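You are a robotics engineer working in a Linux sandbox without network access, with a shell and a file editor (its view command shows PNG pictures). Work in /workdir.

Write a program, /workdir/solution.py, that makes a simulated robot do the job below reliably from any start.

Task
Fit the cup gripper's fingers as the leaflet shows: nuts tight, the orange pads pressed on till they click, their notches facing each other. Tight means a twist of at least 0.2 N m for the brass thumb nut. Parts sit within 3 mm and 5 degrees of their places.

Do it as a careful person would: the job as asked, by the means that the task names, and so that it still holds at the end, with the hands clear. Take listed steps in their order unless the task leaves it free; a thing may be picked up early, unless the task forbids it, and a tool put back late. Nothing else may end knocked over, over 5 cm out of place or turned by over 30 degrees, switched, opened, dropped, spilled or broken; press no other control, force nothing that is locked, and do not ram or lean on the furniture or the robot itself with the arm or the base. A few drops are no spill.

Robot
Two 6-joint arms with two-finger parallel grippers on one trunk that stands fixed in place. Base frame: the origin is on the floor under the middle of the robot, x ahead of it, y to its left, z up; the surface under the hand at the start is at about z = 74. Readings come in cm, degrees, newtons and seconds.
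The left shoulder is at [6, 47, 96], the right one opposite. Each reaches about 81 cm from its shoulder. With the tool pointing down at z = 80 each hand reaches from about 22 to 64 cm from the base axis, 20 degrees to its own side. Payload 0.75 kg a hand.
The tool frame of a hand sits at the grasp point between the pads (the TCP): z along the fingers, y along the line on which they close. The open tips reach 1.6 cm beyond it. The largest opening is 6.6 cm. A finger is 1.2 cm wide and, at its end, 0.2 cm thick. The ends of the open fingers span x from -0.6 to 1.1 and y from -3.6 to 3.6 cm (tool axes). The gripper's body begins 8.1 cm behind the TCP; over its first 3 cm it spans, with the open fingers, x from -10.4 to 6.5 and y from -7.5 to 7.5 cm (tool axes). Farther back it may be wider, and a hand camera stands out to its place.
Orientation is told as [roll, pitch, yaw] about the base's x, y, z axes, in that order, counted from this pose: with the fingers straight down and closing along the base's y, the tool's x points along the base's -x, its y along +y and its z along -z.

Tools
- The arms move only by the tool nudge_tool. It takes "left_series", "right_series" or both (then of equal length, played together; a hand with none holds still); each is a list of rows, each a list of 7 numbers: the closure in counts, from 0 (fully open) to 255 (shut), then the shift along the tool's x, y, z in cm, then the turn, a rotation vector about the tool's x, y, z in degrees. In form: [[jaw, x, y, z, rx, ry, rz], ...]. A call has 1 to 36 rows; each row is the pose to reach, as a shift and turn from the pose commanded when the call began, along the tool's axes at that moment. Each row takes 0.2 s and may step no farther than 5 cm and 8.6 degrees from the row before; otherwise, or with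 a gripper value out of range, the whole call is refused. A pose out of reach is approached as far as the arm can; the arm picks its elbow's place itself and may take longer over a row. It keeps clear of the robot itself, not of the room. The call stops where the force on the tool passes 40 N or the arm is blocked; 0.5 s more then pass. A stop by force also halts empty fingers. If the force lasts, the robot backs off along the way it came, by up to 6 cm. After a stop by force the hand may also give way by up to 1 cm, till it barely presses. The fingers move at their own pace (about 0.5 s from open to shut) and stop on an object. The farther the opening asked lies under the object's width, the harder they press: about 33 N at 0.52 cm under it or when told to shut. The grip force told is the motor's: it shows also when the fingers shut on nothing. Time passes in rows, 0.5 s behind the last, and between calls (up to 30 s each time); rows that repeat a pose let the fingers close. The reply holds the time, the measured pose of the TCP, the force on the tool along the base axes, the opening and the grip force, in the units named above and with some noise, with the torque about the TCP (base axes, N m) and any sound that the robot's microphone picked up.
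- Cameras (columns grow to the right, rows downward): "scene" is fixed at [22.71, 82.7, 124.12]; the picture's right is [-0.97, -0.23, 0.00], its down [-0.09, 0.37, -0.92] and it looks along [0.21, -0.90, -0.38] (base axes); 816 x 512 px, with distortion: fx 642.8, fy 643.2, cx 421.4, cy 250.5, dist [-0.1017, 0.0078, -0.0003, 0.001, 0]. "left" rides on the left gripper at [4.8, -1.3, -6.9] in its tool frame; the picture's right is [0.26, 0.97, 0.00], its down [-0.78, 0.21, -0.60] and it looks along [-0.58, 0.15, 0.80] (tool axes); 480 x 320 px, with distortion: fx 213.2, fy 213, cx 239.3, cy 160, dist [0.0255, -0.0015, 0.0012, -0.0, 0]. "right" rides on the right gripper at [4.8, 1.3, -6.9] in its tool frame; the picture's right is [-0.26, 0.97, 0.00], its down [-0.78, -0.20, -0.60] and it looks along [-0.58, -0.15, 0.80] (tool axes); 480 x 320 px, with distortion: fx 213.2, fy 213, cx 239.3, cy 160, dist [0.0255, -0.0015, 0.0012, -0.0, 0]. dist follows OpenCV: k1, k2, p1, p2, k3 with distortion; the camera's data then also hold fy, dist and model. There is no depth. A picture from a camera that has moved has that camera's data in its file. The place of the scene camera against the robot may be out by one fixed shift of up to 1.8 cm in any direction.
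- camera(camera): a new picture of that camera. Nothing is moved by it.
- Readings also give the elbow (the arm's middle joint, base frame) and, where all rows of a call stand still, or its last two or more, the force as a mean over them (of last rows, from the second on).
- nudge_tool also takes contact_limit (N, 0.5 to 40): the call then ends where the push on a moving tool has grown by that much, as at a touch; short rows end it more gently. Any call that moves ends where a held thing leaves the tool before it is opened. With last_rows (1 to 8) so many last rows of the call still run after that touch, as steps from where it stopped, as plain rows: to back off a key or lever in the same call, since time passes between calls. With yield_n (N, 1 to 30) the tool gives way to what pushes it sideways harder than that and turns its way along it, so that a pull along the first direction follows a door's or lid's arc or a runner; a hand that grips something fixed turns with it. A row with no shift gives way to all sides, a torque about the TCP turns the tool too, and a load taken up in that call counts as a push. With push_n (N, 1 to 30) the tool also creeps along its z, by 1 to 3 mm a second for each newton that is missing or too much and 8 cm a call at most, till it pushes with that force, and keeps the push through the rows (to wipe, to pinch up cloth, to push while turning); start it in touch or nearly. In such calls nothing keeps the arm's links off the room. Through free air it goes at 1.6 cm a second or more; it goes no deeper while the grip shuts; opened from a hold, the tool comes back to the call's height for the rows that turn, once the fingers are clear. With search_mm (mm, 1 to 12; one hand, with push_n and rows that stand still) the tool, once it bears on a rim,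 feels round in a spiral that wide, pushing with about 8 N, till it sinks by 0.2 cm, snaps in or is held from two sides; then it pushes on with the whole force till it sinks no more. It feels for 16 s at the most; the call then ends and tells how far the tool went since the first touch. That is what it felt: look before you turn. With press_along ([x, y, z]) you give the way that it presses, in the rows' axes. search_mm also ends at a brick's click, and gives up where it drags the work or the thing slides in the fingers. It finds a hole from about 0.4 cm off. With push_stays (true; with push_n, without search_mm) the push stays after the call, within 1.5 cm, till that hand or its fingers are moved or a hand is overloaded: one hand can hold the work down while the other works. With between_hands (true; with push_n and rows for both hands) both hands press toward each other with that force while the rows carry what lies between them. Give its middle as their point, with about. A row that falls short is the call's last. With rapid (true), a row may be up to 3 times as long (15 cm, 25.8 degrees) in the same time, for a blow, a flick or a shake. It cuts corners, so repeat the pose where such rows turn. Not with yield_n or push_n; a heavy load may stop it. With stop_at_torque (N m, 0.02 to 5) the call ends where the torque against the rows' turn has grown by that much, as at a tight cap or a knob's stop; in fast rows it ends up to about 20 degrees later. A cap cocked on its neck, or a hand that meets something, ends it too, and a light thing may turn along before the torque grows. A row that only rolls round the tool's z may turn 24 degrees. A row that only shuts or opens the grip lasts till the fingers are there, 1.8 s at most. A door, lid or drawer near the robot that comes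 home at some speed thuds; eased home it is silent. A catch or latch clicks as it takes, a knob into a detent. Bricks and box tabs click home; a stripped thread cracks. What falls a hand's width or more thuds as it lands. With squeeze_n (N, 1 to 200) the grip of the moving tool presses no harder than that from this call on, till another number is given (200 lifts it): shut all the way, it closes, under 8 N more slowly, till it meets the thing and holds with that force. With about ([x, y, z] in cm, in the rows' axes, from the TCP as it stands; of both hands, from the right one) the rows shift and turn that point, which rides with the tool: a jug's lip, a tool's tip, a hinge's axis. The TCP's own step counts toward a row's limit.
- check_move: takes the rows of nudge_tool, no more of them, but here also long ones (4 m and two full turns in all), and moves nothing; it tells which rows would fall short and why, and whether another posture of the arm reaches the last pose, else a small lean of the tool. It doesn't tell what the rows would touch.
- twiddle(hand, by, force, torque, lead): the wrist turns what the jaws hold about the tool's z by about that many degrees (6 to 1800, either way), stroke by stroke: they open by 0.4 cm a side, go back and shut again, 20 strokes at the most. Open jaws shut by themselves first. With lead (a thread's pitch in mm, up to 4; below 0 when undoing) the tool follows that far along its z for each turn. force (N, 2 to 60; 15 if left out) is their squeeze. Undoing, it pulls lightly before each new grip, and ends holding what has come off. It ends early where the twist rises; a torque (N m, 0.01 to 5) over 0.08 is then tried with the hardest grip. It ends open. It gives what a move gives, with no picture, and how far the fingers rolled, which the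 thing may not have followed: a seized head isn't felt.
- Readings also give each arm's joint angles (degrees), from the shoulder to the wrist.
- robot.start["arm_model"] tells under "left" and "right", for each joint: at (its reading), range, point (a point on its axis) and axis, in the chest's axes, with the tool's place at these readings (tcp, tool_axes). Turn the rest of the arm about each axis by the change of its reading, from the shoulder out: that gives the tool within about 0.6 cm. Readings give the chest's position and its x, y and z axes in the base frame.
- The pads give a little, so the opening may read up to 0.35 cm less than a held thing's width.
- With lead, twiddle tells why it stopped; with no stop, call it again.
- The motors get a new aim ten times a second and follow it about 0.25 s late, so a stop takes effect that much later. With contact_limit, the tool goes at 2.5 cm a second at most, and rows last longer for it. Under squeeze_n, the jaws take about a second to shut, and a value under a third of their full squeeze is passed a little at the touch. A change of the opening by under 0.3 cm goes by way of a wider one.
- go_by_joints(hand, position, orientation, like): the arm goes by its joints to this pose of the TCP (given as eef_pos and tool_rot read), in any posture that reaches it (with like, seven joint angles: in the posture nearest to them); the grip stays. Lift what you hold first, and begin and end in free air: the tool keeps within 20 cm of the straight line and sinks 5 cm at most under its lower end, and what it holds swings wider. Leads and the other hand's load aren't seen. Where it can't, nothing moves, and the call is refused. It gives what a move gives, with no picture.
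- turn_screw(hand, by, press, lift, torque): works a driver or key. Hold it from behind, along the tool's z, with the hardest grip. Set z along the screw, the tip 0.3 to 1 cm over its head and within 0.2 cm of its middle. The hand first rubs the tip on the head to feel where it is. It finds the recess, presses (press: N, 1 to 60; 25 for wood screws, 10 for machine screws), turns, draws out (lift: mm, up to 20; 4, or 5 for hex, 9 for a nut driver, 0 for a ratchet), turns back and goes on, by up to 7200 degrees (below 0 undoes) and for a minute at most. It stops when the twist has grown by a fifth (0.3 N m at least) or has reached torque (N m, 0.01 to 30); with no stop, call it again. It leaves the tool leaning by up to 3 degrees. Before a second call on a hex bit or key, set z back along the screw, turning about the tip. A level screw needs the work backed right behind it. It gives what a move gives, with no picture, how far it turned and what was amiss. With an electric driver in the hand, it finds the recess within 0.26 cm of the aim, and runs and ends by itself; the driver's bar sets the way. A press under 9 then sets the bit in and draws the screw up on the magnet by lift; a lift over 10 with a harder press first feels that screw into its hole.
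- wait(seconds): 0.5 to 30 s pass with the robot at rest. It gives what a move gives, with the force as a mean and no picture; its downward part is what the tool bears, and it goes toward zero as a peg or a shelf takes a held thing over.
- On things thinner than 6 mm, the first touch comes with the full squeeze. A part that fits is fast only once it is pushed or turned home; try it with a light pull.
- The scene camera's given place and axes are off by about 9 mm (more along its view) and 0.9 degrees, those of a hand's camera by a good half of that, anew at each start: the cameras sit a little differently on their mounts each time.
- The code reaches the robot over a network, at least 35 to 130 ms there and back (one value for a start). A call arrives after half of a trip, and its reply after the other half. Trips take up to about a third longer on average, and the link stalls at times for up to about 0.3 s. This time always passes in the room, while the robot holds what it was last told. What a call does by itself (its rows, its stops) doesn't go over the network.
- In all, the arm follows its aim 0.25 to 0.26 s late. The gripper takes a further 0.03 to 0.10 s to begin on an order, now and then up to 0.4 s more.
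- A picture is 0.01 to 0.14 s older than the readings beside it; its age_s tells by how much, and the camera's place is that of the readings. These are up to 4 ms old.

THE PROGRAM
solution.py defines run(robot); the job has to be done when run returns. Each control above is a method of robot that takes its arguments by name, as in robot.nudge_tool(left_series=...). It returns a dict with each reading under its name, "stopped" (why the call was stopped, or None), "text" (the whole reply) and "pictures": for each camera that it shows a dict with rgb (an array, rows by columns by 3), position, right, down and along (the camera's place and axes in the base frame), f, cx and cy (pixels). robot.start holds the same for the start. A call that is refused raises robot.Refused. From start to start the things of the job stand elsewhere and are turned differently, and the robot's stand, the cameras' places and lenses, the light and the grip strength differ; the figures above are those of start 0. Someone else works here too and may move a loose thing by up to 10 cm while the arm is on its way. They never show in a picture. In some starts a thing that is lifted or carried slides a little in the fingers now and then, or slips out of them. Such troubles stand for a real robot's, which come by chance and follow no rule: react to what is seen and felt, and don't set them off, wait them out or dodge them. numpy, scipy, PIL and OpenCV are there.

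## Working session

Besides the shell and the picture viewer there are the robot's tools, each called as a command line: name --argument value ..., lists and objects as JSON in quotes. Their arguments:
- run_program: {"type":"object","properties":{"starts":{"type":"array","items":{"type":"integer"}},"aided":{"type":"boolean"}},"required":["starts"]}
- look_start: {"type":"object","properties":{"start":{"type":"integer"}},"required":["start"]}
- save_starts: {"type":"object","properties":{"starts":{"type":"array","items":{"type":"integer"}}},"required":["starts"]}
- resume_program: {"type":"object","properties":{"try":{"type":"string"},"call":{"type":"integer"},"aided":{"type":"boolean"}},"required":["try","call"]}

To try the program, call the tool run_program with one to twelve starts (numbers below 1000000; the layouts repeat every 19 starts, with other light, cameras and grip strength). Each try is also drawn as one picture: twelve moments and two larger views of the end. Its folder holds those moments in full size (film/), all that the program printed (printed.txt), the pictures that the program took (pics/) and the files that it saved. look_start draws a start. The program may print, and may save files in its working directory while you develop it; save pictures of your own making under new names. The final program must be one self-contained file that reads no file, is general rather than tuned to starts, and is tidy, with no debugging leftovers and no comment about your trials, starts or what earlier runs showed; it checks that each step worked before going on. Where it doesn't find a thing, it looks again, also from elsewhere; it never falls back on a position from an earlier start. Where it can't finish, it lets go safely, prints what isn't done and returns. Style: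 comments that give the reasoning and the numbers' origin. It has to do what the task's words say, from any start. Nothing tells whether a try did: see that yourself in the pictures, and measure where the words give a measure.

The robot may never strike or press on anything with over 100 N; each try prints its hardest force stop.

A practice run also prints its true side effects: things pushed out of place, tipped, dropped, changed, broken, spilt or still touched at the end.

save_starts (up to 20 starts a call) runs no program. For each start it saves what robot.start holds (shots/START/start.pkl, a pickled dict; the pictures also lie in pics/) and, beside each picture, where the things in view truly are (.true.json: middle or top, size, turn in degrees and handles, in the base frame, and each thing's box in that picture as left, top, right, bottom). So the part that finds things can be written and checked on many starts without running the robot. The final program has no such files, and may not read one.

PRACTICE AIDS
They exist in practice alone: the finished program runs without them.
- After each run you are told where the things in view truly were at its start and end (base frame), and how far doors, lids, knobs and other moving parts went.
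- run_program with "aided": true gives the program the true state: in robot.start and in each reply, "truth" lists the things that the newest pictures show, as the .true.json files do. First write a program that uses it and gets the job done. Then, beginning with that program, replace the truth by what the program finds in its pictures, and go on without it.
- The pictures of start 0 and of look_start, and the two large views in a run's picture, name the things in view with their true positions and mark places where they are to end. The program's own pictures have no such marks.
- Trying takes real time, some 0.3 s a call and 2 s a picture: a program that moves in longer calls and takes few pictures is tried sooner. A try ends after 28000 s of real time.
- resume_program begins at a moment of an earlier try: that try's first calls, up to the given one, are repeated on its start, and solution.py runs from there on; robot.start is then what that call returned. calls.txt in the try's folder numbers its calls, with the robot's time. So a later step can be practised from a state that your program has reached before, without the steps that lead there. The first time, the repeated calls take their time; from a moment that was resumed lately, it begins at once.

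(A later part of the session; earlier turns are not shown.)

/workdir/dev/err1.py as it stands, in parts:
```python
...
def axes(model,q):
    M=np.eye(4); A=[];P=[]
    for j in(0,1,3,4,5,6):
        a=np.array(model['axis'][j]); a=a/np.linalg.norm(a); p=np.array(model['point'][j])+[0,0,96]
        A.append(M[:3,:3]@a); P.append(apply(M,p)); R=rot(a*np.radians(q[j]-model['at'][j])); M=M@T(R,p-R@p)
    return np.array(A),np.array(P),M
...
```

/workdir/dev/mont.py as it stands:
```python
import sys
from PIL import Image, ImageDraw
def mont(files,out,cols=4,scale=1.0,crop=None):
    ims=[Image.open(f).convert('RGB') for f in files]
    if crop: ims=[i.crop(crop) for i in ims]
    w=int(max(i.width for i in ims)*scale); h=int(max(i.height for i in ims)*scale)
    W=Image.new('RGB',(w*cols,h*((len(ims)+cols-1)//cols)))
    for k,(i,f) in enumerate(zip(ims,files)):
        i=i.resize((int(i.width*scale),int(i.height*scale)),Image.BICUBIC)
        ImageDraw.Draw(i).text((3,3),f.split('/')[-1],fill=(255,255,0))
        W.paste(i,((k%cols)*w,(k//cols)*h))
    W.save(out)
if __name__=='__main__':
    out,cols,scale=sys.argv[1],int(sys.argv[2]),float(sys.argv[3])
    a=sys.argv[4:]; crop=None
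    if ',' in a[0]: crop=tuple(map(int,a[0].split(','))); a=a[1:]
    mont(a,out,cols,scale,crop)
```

```bash
cd /workdir && python3 - <<'E'
import json,glob
for s in range(19):
    t=json.load(open(glob.glob(f'shots/{s}/pics/*scene*.true.json')[0])); t=t if isinstance(t,list) else t.get('things',t)
    print(s,[(a['name'][:12],a['centre'],a['size'],a['yaw']) for a in t if 'leaf' in a['name']], [(a['name'],a['centre'][:2]) for a in t if a['name'] not in('steel dowel','gripper finger','brass thumb nut','finger pad','dowel block','leaflet') and abs(a['centre'][1])<56])
E
python3 dev/mont.py /tmp/m.png 3 .75 shots/{1,2,4,5,7,9,11,12,14}/pics/000_scene.png
```

```text
0 [] []
1 [] []
2 [('leaflet', [69.0, -9.2, 87.3], [42.0, 19.3, 26.5], -89.0)] []
3 [] []
4 [('leaflet', [75.0, -2.4, 87.3], [42.0, 19.3, 26.5], -83.0)] []
5 [] []
6 [] []
7 [] [('scrap tray', [51.3, -53.0])]
8 [] []
9 [('leaflet', [66.9, 10.3, 87.3], [42.0, 19.3, 26.5], -89.0)] []
10 [('leaflet', [68.9, -19.2, 87.3], [42.0, 19.3, 26.5], -92.0)] []
11 [] []
12 [('leaflet', [72.2, 5.7, 87.3], [42.0, 19.3, 26.5], -90.0)] []
13 [('leaflet', [67.7, -12.7, 87.3], [42.0, 19.3, 26.5], -95.0)] []
14 [] []
15 [] []
16 [] []
17 [('leaflet', [70.1, -12.1, 87.3], [42.0, 19.3, 26.5], -85.0)] []
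18 [] []
```

View /tmp/m.png

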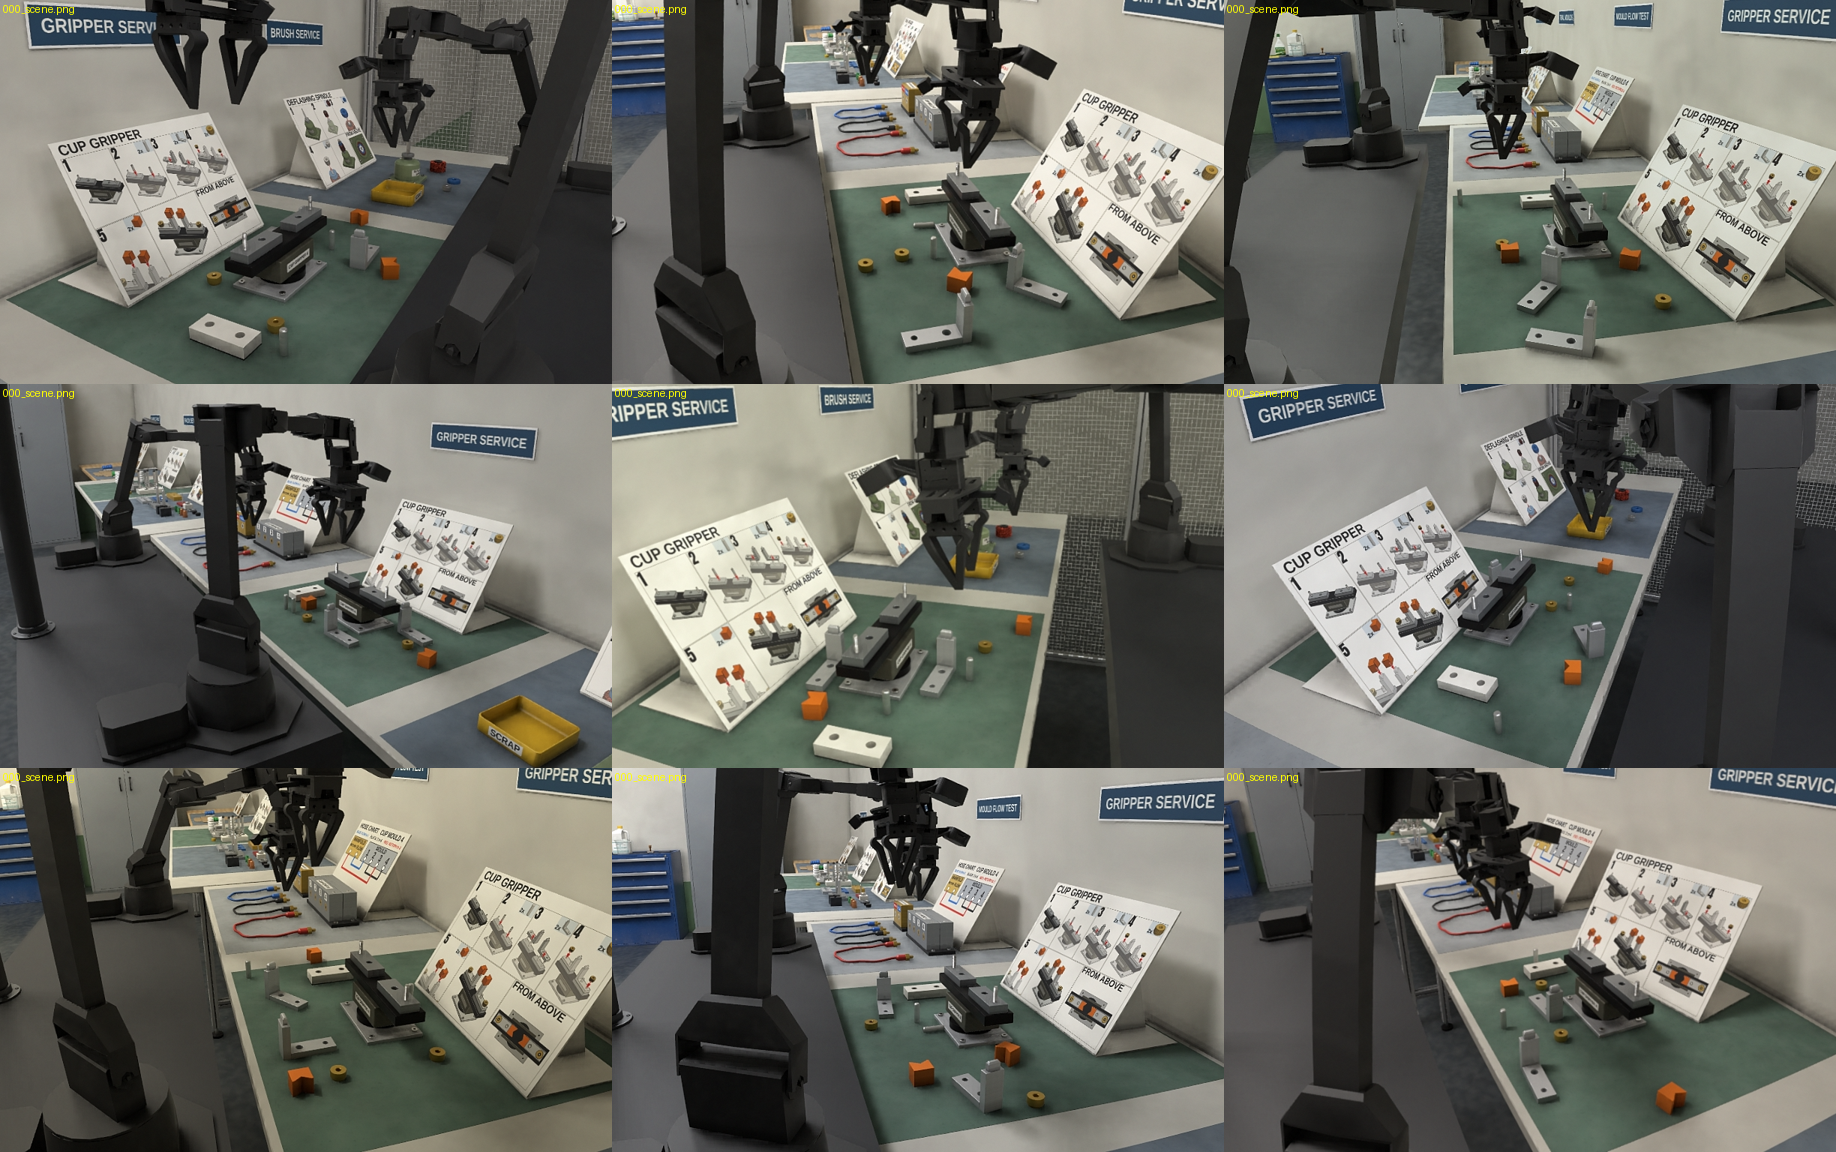

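```bash
mkdir -p /workdir/src && cd /workdir && cat > src/a_geometry.py <<'E'
"""Fits a cup gripper's dowels, fingers, thumb nuts and pads in the leaflet's order.

The joints are soft and their readings are degrees off, so the program calibrates itself as it
goes: it fits edge models of all things to its pictures, and one Kalman filter holds the things'
poses together with the errors of arms and cameras. Grips and ways are planned on that map, and
each step is checked in a new picture. Units are cm and radians; poses are 4x4 frames.
"""
import functools
import itertools

import cv2
import numpy as np
from scipy.spatial import ConvexHull, cKDTree
from scipy.spatial.transform import Rotation

DEG = np.pi / 180
X, Y, Z = 0, 1, 2
UP = np.array([0.0, 0.0, 1.0])
TABLE = 74.0  # from the task; the map is tied to it, and the arms' heights are calibrated to suit


# ------------------------------------------------------------------------------------- geometry

def shift(x=0.0, y=0.0, z=0.0):
    """Translations; like spin, it takes arrays and then returns a stack of frames."""
    pose = np.zeros(np.broadcast(x, y, z).shape + (4, 4)) + np.eye(4)
    pose[..., 0, 3], pose[..., 1, 3], pose[..., 2, 3] = x, y, z
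    return pose


def spin(axis, angle):
    pose = np.zeros(np.shape(angle) + (4, 4)) + np.eye(4)
    j, k = (axis + 1) % 3, (axis + 2) % 3
    pose[..., j, j] = pose[..., k, k] = np.cos(angle)
    pose[..., k, j], pose[..., j, k] = np.sin(angle), -np.sin(angle)
    return pose


def invert(pose):
    back = np.zeros(pose.shape) + np.eye(4)
    back[..., :3, :3] = np.swapaxes(pose[..., :3, :3], -1, -2)
    back[..., :3, 3:] = -back[..., :3, :3] @ pose[..., :3, 3:]
    return back


def rotate(pose, vectors):
    return np.asarray(vectors, float) @ np.swapaxes(pose[..., :3, :3], -1, -2)


def place(pose, points):
    """Points (n, 3) taken through a frame, or through each frame of a stack."""
    return rotate(pose, points) + pose[..., None, :3, 3]


def twist(six):
    """The frame of a shift and a rotation vector."""
    six = np.asarray(six, float)
    pose = shift(six[..., 0], six[..., 1], six[..., 2])
    pose[..., :3, :3] = Rotation.from_rotvec(six[..., 3:]).as_matrix()
    return pose


def untwist(pose):
    return np.concatenate([pose[..., :3, 3], Rotation.from_matrix(pose[..., :3, :3]).as_rotvec()], -1)


def adjoint(pose):
    """Turns a small twist in the frame's axes into the same motion in its parent's axes."""
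    out = np.kron(np.eye(2), pose[:3, :3])
    out[:3, 3:] = np.cross(pose[:3, 3], pose[:3, :3].T).T
    return out


def length(vectors):
    return np.linalg.norm(vectors, axis=-1)


def unit(vectors):
    return vectors / (length(vectors)[..., None] + 1e-12)


def spaced(a, b, step):
    """Points from a to b, both included, at most a step apart."""
    a, b = np.asarray(a, float), np.asarray(b, float)
    return np.linspace(a, b, int(np.ceil(length(b - a) / step)) + 1)


def rectangle(x0, x1, y0, y1, z):
    return [(x0, y0, z), (x1, y0, z), (x1, y1, z), (x0, y1, z)]


def circle(x, y, z, radius, count):
    angle = np.arange(count) * 2 * np.pi / count
    return np.c_[x + radius * np.cos(angle), y + radius * np.sin(angle), np.full(count, z)]


class Shape:
    """A thing as convex solids, for clearance and hiding, and as the edges that a camera sees."""

    def __init__(self):
        self.planes, self.corners, self.barrels = [], [], []
        self.wire = np.zeros((0, 3))  # points along the solids' edges
        self.ends, self.edge_ids = np.zeros((0, 2, 3)), np.zeros(0, int)

    def solid(self, bottom, top):
        """The hull of two outlines with as many corners each."""
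        corners = np.array([*bottom, *top], float)
        self.corners.append(corners)
        self.planes.append(np.unique(ConvexHull(corners).equations.round(5), axis=0))
        wire = [spaced(a, b, 0.6) for a, b in self.sides(bottom, top)]
        self.wire = np.unique(np.vstack([self.wire, *wire]).round(3), axis=0)
        return self

    @staticmethod
    def sides(bottom, top):
        return [*zip(bottom, np.roll(bottom, 1, 0)), *zip(top, np.roll(top, 1, 0)), *zip(bottom, top)]

    def curve(self, points):
        """One edge, kept as short pieces."""
        self.ends = np.vstack([self.ends, np.stack([points[:-1], points[1:]], 1)])
        self.edge_ids = np.r_[self.edge_ids, np.full(len(points) - 1, len(self.edge_ids))]
        return self

    def lines(self, pairs):
        for a, b in pairs:
            self.curve(spaced(a, b, max(0.12, length(np.subtract(b, a)) / 60))[1:-1])
        return self

    def ring(self, x, y, z, radius):
        points = circle(x, y, z, radius, max(20, int(40 * radius)))
        return self.curve(np.vstack([points, points[:1]]))

    def box(self, x0, x1, y0, y1, z0, z1, edges=True):
        bottom, top = rectangle(x0, x1, y0, y1, z0), rectangle(x0, x1, y0, y1, z1)
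        return self.solid(bottom, top).lines(self.sides(bottom, top) if edges else [])

    def barrel(self, x, y, z0, z1, radius, edges=True):
        if edges:
            self.barrels.append((x, y, z0, z1, radius))
        return self.solid(circle(x, y, z0, radius, 12), circle(x, y, z1, radius, 12))

    @functools.cached_property
    def middle(self):
        return (self.wire.min(0) + self.wire.max(0)) / 2

    @functools.cached_property
    def radius(self):
        return length(self.wire - self.middle).max()

    def distance(self, points):
        """How far points lie outside (a little less near corners); negative inside."""
        return np.min([(points @ p[:, :3].T + p[:, 3]).max(-1) for p in self.planes], axis=0)

    def entry(self, eye, rays, grow=0.0):
        """The multiple of each ray at which it first enters the shape; infinite for a miss."""
        first = np.full(len(rays), np.inf)
        for planes in self.planes:
            slope = planes[:, :3] @ rays.T + 1e-12
            t = (grow - planes[:, :3] @ eye - planes[:, 3])[:, None] / slope
            enter, leave = np.where(slope < 0, t, 0).max(0), np.where(slope > 0, t, np.inf).min(0)
            first = np.where(enter < leave, np.minimum(first, enter), first)
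        return first

    def hides(self, eye, points, grow=-0.02, short=0.05):
        """Whether the shape, grown a little, stands before the points by more than short."""
        return self.entry(eye, points - eye, grow) < 1 - short / length(points - eye)

    def outline(self, eye, pitch):
        """Points, directions and numbers of the edges seen from eye, about pitch (an angle) apart."""
        ends, ids = [self.ends], [self.edge_ids]
        for x, y, z0, z1, radius in self.barrels:
            bearing = np.arctan2(eye[1] - y, eye[0] - x)
            graze = np.arccos(radius / max(radius, np.hypot(eye[0] - x, eye[1] - y)))
            for angle in (bearing - graze, bearing + graze):
                side = (x + radius * np.cos(angle), y + radius * np.sin(angle))
                points = spaced((*side, z0 + 0.1), (*side, z1 - 0.1), 0.12)
                ids.append(np.full(len(points) - 1, sum(map(len, ends))))
                ends.append(np.stack([points[:-1], points[1:]], 1))
        ends, ids = np.vstack(ends), np.concatenate(ids)
        steps = np.cumsum(length(unit(ends[:, 1] - eye) - unit(ends[:, 0] - eye))) // pitch
        keep = np.flatnonzero(np.diff(steps, prepend=0))
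        keep = keep[~self.hides(eye, ends[keep].mean(1))] if self.planes else keep
        return ends[keep].mean(1), unit(ends[keep, 1] - ends[keep, 0]), ids[keep]


def clearance(shape, poses, other, other_pose, enough=4.0):
    """The gap between a shape at each of the poses and another one, counted up to enough."""
    between = invert(other_pose) @ poses
    gap = np.full(len(poses), enough)
    near = other.distance(place(between, [shape.middle]))[:, 0] < shape.radius + enough
    if near.any():
        gap[near] = np.minimum(other.distance(place(between[near], shape.wire)).min(1),
                               shape.distance(place(invert(between[near]), other.wire)).min(1))
    return np.minimum(gap, enough)


E
cat > src/b_models.py <<'E'
# ---------------------------------------------------------------------------- models of the things
# All sizes were measured by fitting these models to close pictures from many sides. Each origin
# is the middle of the underside, with z up.

JAW_TOP, HOLE_Y, STUD_Y, STUD_TOP = 9.95, 6.2, 11.0, 13.3  # the body; its rail runs along y
HOLE_DEPTH = 2.0
FOOT, POST_X, POST_TOP, FINGER_TOP = 1.15, -4.17, 6.53, 8.0  # the finger; its post is at -x
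DOWEL_HOLE_X, STUD_HOLE_X = -1.57, 3.23
DOWEL_LENGTH, NUT_HEIGHT, PAD_HEIGHT = 4.4, 1.6, 3.0


def body_shape():
    shape = Shape().box(-5.5, 5.5, -8.0, 8.0, 0.0, 0.6).barrel(0, 0, 0.6, 3.3, 4.2, edges=False)
    shape.box(-3.53, 3.53, -5.89, 5.89, 3.3, 6.43).box(-2.73, 2.73, -13.13, 13.13, 6.43, 8.4)
    for side in (1, -1):
        shape.box(-1.79, 1.79, side * 2.42, side * 12.69, 8.4, JAW_TOP)
        shape.ring(0, side * HOLE_Y, JAW_TOP, 0.63).barrel(0, side * STUD_Y, JAW_TOP, STUD_TOP, 0.38)
    return shape


def finger_shape():
    profile = [(-4.85, 0), (4.85, 0), (4.85, FOOT), (-3.49, FOOT), (-3.49, POST_TOP), (-4.85, POST_TOP)]
    shape = Shape().lines(Shape.sides(*[[(x, y, z) for x, z in profile] for y in (-1.6, 1.6)]))
    shape.box(-4.85, 4.85, -1.6, 1.6, 0, FOOT, edges=False)
    shape.box(-4.85, -3.49, -1.6, 1.6, 0, POST_TOP, edges=False)
    shape.box(-4.55, -3.77, -1.0, 1.0, POST_TOP, 7.73)  # the tang, up to its chamfer
    shape.solid(rectangle(-4.55, -3.77, -1.0, 1.0, 7.73), rectangle(-4.35, -3.97, -0.8, 0.8, FINGER_TOP))
    return shape.ring(DOWEL_HOLE_X, 0, FOOT, 0.63).ring(STUD_HOLE_X, 0, FOOT, 0.47)


def pad_shape():
    """The notch is at -x."""
    half = [(-0.61, 0), (-1.5, 1.41), (-1.5, 1.7), (1.5, 1.7)]
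    profile = half + [(x, -y) for x, y in half[:0:-1]]
    shape = Shape().lines(Shape.sides(*[[(x, y, z) for x, y in profile] for z in (0, PAD_HEIGHT)]))
    for side in (1, -1):
        shape.solid(*[[(x, side * y, z) for x, y in half + [(1.5, 0)]] for z in (0, PAD_HEIGHT)])
    return shape


def nut_shape():
    shape = Shape().barrel(0, 0, 0, NUT_HEIGHT, 1.31)
    for z in (0, NUT_HEIGHT):
        shape.ring(0, 0, z, 1.31).ring(0, 0, z, 0.45)
    return shape


def dowel_shape():
    shape = Shape().barrel(0, 0, 0.17, DOWEL_LENGTH - 0.17, 0.58)
    for end, shoulder in ((0, 0.17), (DOWEL_LENGTH, DOWEL_LENGTH - 0.17)):
        shape.solid(circle(0, 0, end, 0.43, 12), circle(0, 0, shoulder, 0.58, 12)).ring(0, 0, end, 0.45)
    return shape


def block_shape():
    return Shape().box(-5.0, 5.0, -2.2, 2.2, 0, 2.2).ring(-2.8, 0, 2.2, 0.69).ring(2.8, 0, 2.2, 0.69)


def leaflet_shape():
    """A board that leans back along x from its foot, with the room of its stand behind it."""
    face = [(0, -21, 0.2), (0, 21, 0.2), (18.4, 21, 26.4), (18.4, -21, 26.4)]
    shape = Shape().lines(zip(face, np.roll(face, 1, 0)))
    return shape.solid(face, [(19.0, y, z) for _, y, z in face])


SHAPES = {"body": body_shape(), "leaflet": leaflet_shape(), "block": block_shape(), "finger": finger_shape(),
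          "pad": pad_shape(), "nut": nut_shape(), "dowel": dowel_shape()}
ROUND = ("dowel", "nut")  # alike from all sides, and either way up

# The robot's hand in the tool frame. A finger's tip is 0.97 wide, with its middle 0.29 off the TCP.
TIP_Z, TIP_X, FULL_OPENING = 1.63, 0.29, 6.6


@functools.lru_cache(None)
def jaws_shape(opening):
    shape, gap = Shape(), opening / 2
    for side in (1, -1):
        tip = rectangle(-0.2, 0.77, side * (gap - 0.02), side * (gap + 0.24), TIP_Z)
        waist = rectangle(-2.22, 2.1, side * (gap + 0.55), side * (gap + 2.65), -4.0)
        root = rectangle(-2.8, 2.6, side * (gap + 0.55), side * (gap + 3.0), -8.1)
        shape.solid(tip, waist).solid(waist, root)
    return shape


def palm_shape():
    """Slide, housing, camera and motor; the task gives the outer bounds."""
    shape = Shape()
    for box in ((-2.8, 2.8, -7.5, 7.5, -11.5, -8.1), (-10.4, 0, -2.4, 2.4, -13.5, -8.4),
                (3.8, 6.5, -2.5, 2.5, -11.0, -6.5), (-3.2, 3.2, -3.2, 3.2, -23.0, -11.0)):
        shape.box(*box, edges=False)
    return shape


def open_jaws_outline():
    """The three edges of each open finger that its own camera sees against the background."""
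    shape, gap = Shape(), FULL_OPENING / 2
    near, far = np.array([0.771, gap - 0.017, TIP_Z]), np.array([-0.194, gap - 0.017, TIP_Z])
    edges = ((near, far, 0.85), (far, np.array([-2.223, gap + 0.546, -4.0]), 0.9),
             (near + (0, 0.255, 0), np.array([1.709, gap + 2.216, -3.0]), 0.75))
    for a, b, part in edges:
        for side in (1, -1):
            shape.lines([(a * (1, side, 1), (a + part * (b - a)) * (1, side, 1))])
    return shape


PALM, OPEN_JAWS = palm_shape(), open_jaws_outline()


def jaws(opening):
    return jaws_shape(round(float(opening) * 20) / 20)


# ---------------------------------------------------------------------------- the arms' geometry
# Link lengths as in robot.start["arm_model"]. The six moving joints are counted alike for both
# arms: swing, shoulder, elbow, forearm roll, wrist bend and tool roll.

UPPER_ARM, FOREARM, HAND = (6.0, 0.0, 30.0), 30.0, 19.97
# Some degrees inside the joints' ranges, and clear of the stretched elbow and straight wrist.
JOINT_LOW = np.array([-170, -100, 30, -165, 12, -168]) * DEG
JOINT_HIGH = np.array([170, 67, 170, 165, 122, 168]) * DEG


def links(joints):
    """The frames at the six joints and of the tool, counted from the shoulder."""
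    q = np.moveaxis(np.asarray(joints), -1, 0)
    steps = (spin(Z, q[0]), spin(Y, q[1]), shift(*UPPER_ARM) @ spin(Y, q[2]),
             shift(z=FOREARM) @ spin(Z, q[3]), spin(Y, q[4]), spin(Z, q[5]), shift(z=HAND))
    return list(itertools.accumulate(steps, np.matmul))


def joints_for(tool):
    """The inverse of links, elbow up. Out of reach the elbow comes out stretched."""
    wrist = tool[..., :3, 3] - HAND * tool[..., :3, 2]
    span, upper, crook = length(wrist), length(UPPER_ARM), np.arctan2(UPPER_ARM[0], UPPER_ARM[2])
    swing = np.arctan2(wrist[..., 1], wrist[..., 0])
    rise = np.arccos(np.clip((upper ** 2 + span ** 2 - FOREARM ** 2) / (2 * upper * span), -1, 1))
    shoulder = np.arccos(wrist[..., 2] / span) - rise - crook
    elbow = np.arccos(np.clip((span ** 2 - upper ** 2 - FOREARM ** 2) / (2 * upper * FOREARM), -1, 1)) + crook
    rest = invert(spin(Z, swing) @ spin(Y, shoulder + elbow)) @ tool
    return np.stack([swing, shoulder, elbow, np.arctan2(rest[..., 1, 2], rest[..., 0, 2]),
                     np.arccos(rest[..., 2, 2].clip(-1, 1)), np.arctan2(rest[..., 2, 1], -rest[..., 2, 0])], -1)


def joint_twists(joints):
    """Columns: the twist, at the shoulder, of a turn of each joint."""
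    frames = links(joints)
    return np.array([adjoint(frame)[:, 3 + axis] for frame, axis in zip(frames, (Z, Y, Y, Z, Y, Z))]).T


def within_reach(joints):
    return ((joints > JOINT_LOW) & (joints < JOINT_HIGH)).all(-1)


def tool_reading(reply, hand):
    pose = shift(*reply[hand + "_eef_pos"])
    pose[:3, :3] = Rotation.from_euler("xyz", reply[hand + "_tool_rot"], degrees=True).as_matrix()
    return pose @ spin(Y, np.pi)


E
python3 - <<'E'
import sys,pickle,numpy as np,cv2,glob
exec(open('/workdir/src/a_geometry.py').read()+open('/workdir/src/b_models.py').read())
for k,s in SHAPES.items(): print(k,len(s.wire),len(s.ends),sum(map(len,s.planes)))
print(len(PALM.wire),len(jaws(3).wire))
q=np.random.uniform(JOINT_LOW,JOINT_HIGH,(1000,6)); q[:,1]=abs(q[:,1])*.5;q[:,2]*=.6; print((abs(joints_for(links(q)[-1])-q).max(1)<1e-6).mean())
# colours
for s in range(0,19,2):
    d=pickle.load(open(f'/workdir/shots/{s}/start.pkl','rb'))
    for c in('scene','left','right'):
        im=np.array(d['pictures'][c]['rgb']).reshape(-1,3).astype(float)+1; l=np.log(im); a=l[:,0]-l[:,1]; b=l[:,1]-l[:,2]; br=im.max(1)>50
        g=br&(a<-.15)&(b>0); o=br&(a>.5)&(b>.4); n=br&(a>.05)&(a<.45)&(b>.5); w=(im.min(1)>150)&(abs(a)<.2)
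        print(s,c,*[np.median(np.c_[im[:,1],a,b][m],0).round(2) if m.any() else None for m in(g,o,n,w)])
E
```

```text
body 1080 2334 72
leaflet 540 234 6
block 112 494 6
finger 205 773 24
pad 86 359 14
nut 72 144 14
dowel 120 40 42
544 246
1.0
0 scene [107.    -0.2    0.12] [80.    0.64  0.99] [100.     0.23   1.03] [1.81e+02 1.00e-02 6.00e-02]
0 left [ 1.3e+02 -1.9e-01  1.1e-01] [126.     0.58   0.84] [113.     0.42   0.55] [2.15e+02 1.00e-02 2.00e-02]
0 right [ 1.12e+02 -2.20e-01  1.10e-01] [106.     0.58   0.92] [127.     0.22   1.35] [ 1.98e+02 -1.00e-02  4.00e-02]
2 scene [99.   -0.18  0.15] [79.    0.63  0.88] [91.    0.21  0.71] [1.92e+02 2.00e-02 7.00e-02]
2 left [88.   -0.21  0.15] [92.    0.63  1.08] [97.    0.16  0.61] [ 1.97e+02 -0.00e+00  5.00e-02]
2 right [104.    -0.22   0.14] [122.     0.58   0.89] [133.     0.22   1.42] [ 2.02e+02 -1.00e-02  5.00e-02]
4 scene [96.   -0.21  0.16] [64.    0.63  0.95] [93.    0.18  0.7 ] [1.84e+02 0.00e+00 8.00e-02]
4 left [116.    -0.17   0.16] [85.    0.67  1.12] [79.    0.23  0.74] [1.91e+02 3.00e-02 8.00e-02]
4 right [99.   -0.16  0.15] [99.    0.65  0.94] [112.     0.29   1.43] [2.08e+02 5.00e-02 6.00e-02]
6 scene [105.    -0.21   0.15] [78.    0.64  1.06] [116.     0.22   1.22] [1.83e+02 1.00e-02 8.00e-02]
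6 left [112.    -0.19   0.15] [89.    0.64  1.03] [125.     0.17   0.6 ] [1.92e+02 1.00e-02 7.00e-02]
6 right [118.    -0.22   0.13] [117.     0.59   0.97] [130.     0.21   1.22] [ 1.88e+02 -1.00e-02  7.00e-02]
8 scene [95.   -0.19  0.1 ] [58.    0.65  0.95] [72.    0.21  0.71] [1.81e+02 2.00e-02 4.00e-02]
8 left [95.   -0.19  0.12] [91.    0.61  0.92] [89.5   0.19  0.74] [1.81e+02 2.00e-02 4.00e-02]
8 right [119.    -0.18   0.12] [117.     0.59   0.84] [131.     0.25   1.23] [2.02e+02 2.00e-02 4.00e-02]
10 scene [106.    -0.19   0.19] [85.    0.65  1.1 ] [110.     0.24   1.2 ] [1.86e+02 2.00e-02 1.10e-01]
10 left [106.    -0.19   0.19] [91.    0.65  1.15] [128.     0.18   0.61] [1.85e+02 2.00e-02 1.20e-01]
10 right [94.   -0.21  0.15] [106.     0.61   0.9 ] [113.     0.25   1.47] [2.01e+02 0.00e+00 7.00e-02]
12 scene [89.   -0.19  0.11] [57.5   0.65  0.92] [85.    0.2   0.69] [1.81e+02 1.00e-02 4.00e-02]
12 left [ 1.04e+02 -2.40e-01  1.00e-01] [91.    0.59  0.54] [92.    0.17  0.68] [ 1.94e+02 -3.00e-02  3.00e-02]
12 right [87.   -0.26  0.1 ] [92.    0.57  0.93] [100.     0.2    1.39] [ 1.93e+02 -4.00e-02  3.00e-02]
14 scene [94.   -0.17  0.15] [69.    0.68  1.02] [97.    0.21  0.64] [1.73e+02 4.00e-02 7.00e-02]
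14 left [ 1.11e+02 -2.00e-01  1.10e-01] [110.     0.57   0.81] [121.     0.19   0.73] [1.9e+02 0.0e+00 3.0e-02]
14 right [103.    -0.2    0.13] [94.    0.57  0.82] [128.     0.24   1.3 ] [1.79e+02 1.00e-02 4.00e-02]
16 scene [99.   -0.21  0.16] [83.    0.63  1.07] [113.     0.23   1.34] [1.84e+02 0.00e+00 8.00e-02]
16 left [96.   -0.18  0.13] [93.    0.66  1.05] [87.    0.23  0.62] [1.77e+02 3.00e-02 6.00e-02]
16 right [100.    -0.2    0.12] [114.     0.59   0.79] [116.     0.23   1.1 ] [1.84e+02 1.00e-02 5.00e-02]
18 scene [72.   -0.21  0.13] [50.    0.66  1.02] [78.    0.2   0.71] [1.64e+02 1.00e-02 5.00e-02]
18 left [83.   -0.18  0.16] [86.    0.66  0.86] [82.    0.23  0.79] [1.87e+02 3.00e-02 7.00e-02]
18 right [92.   -0.16  0.16] [94.    0.66  0.88] [99.    0.29  1.12] [1.99e+02 5.00e-02 7.00e-02]
```

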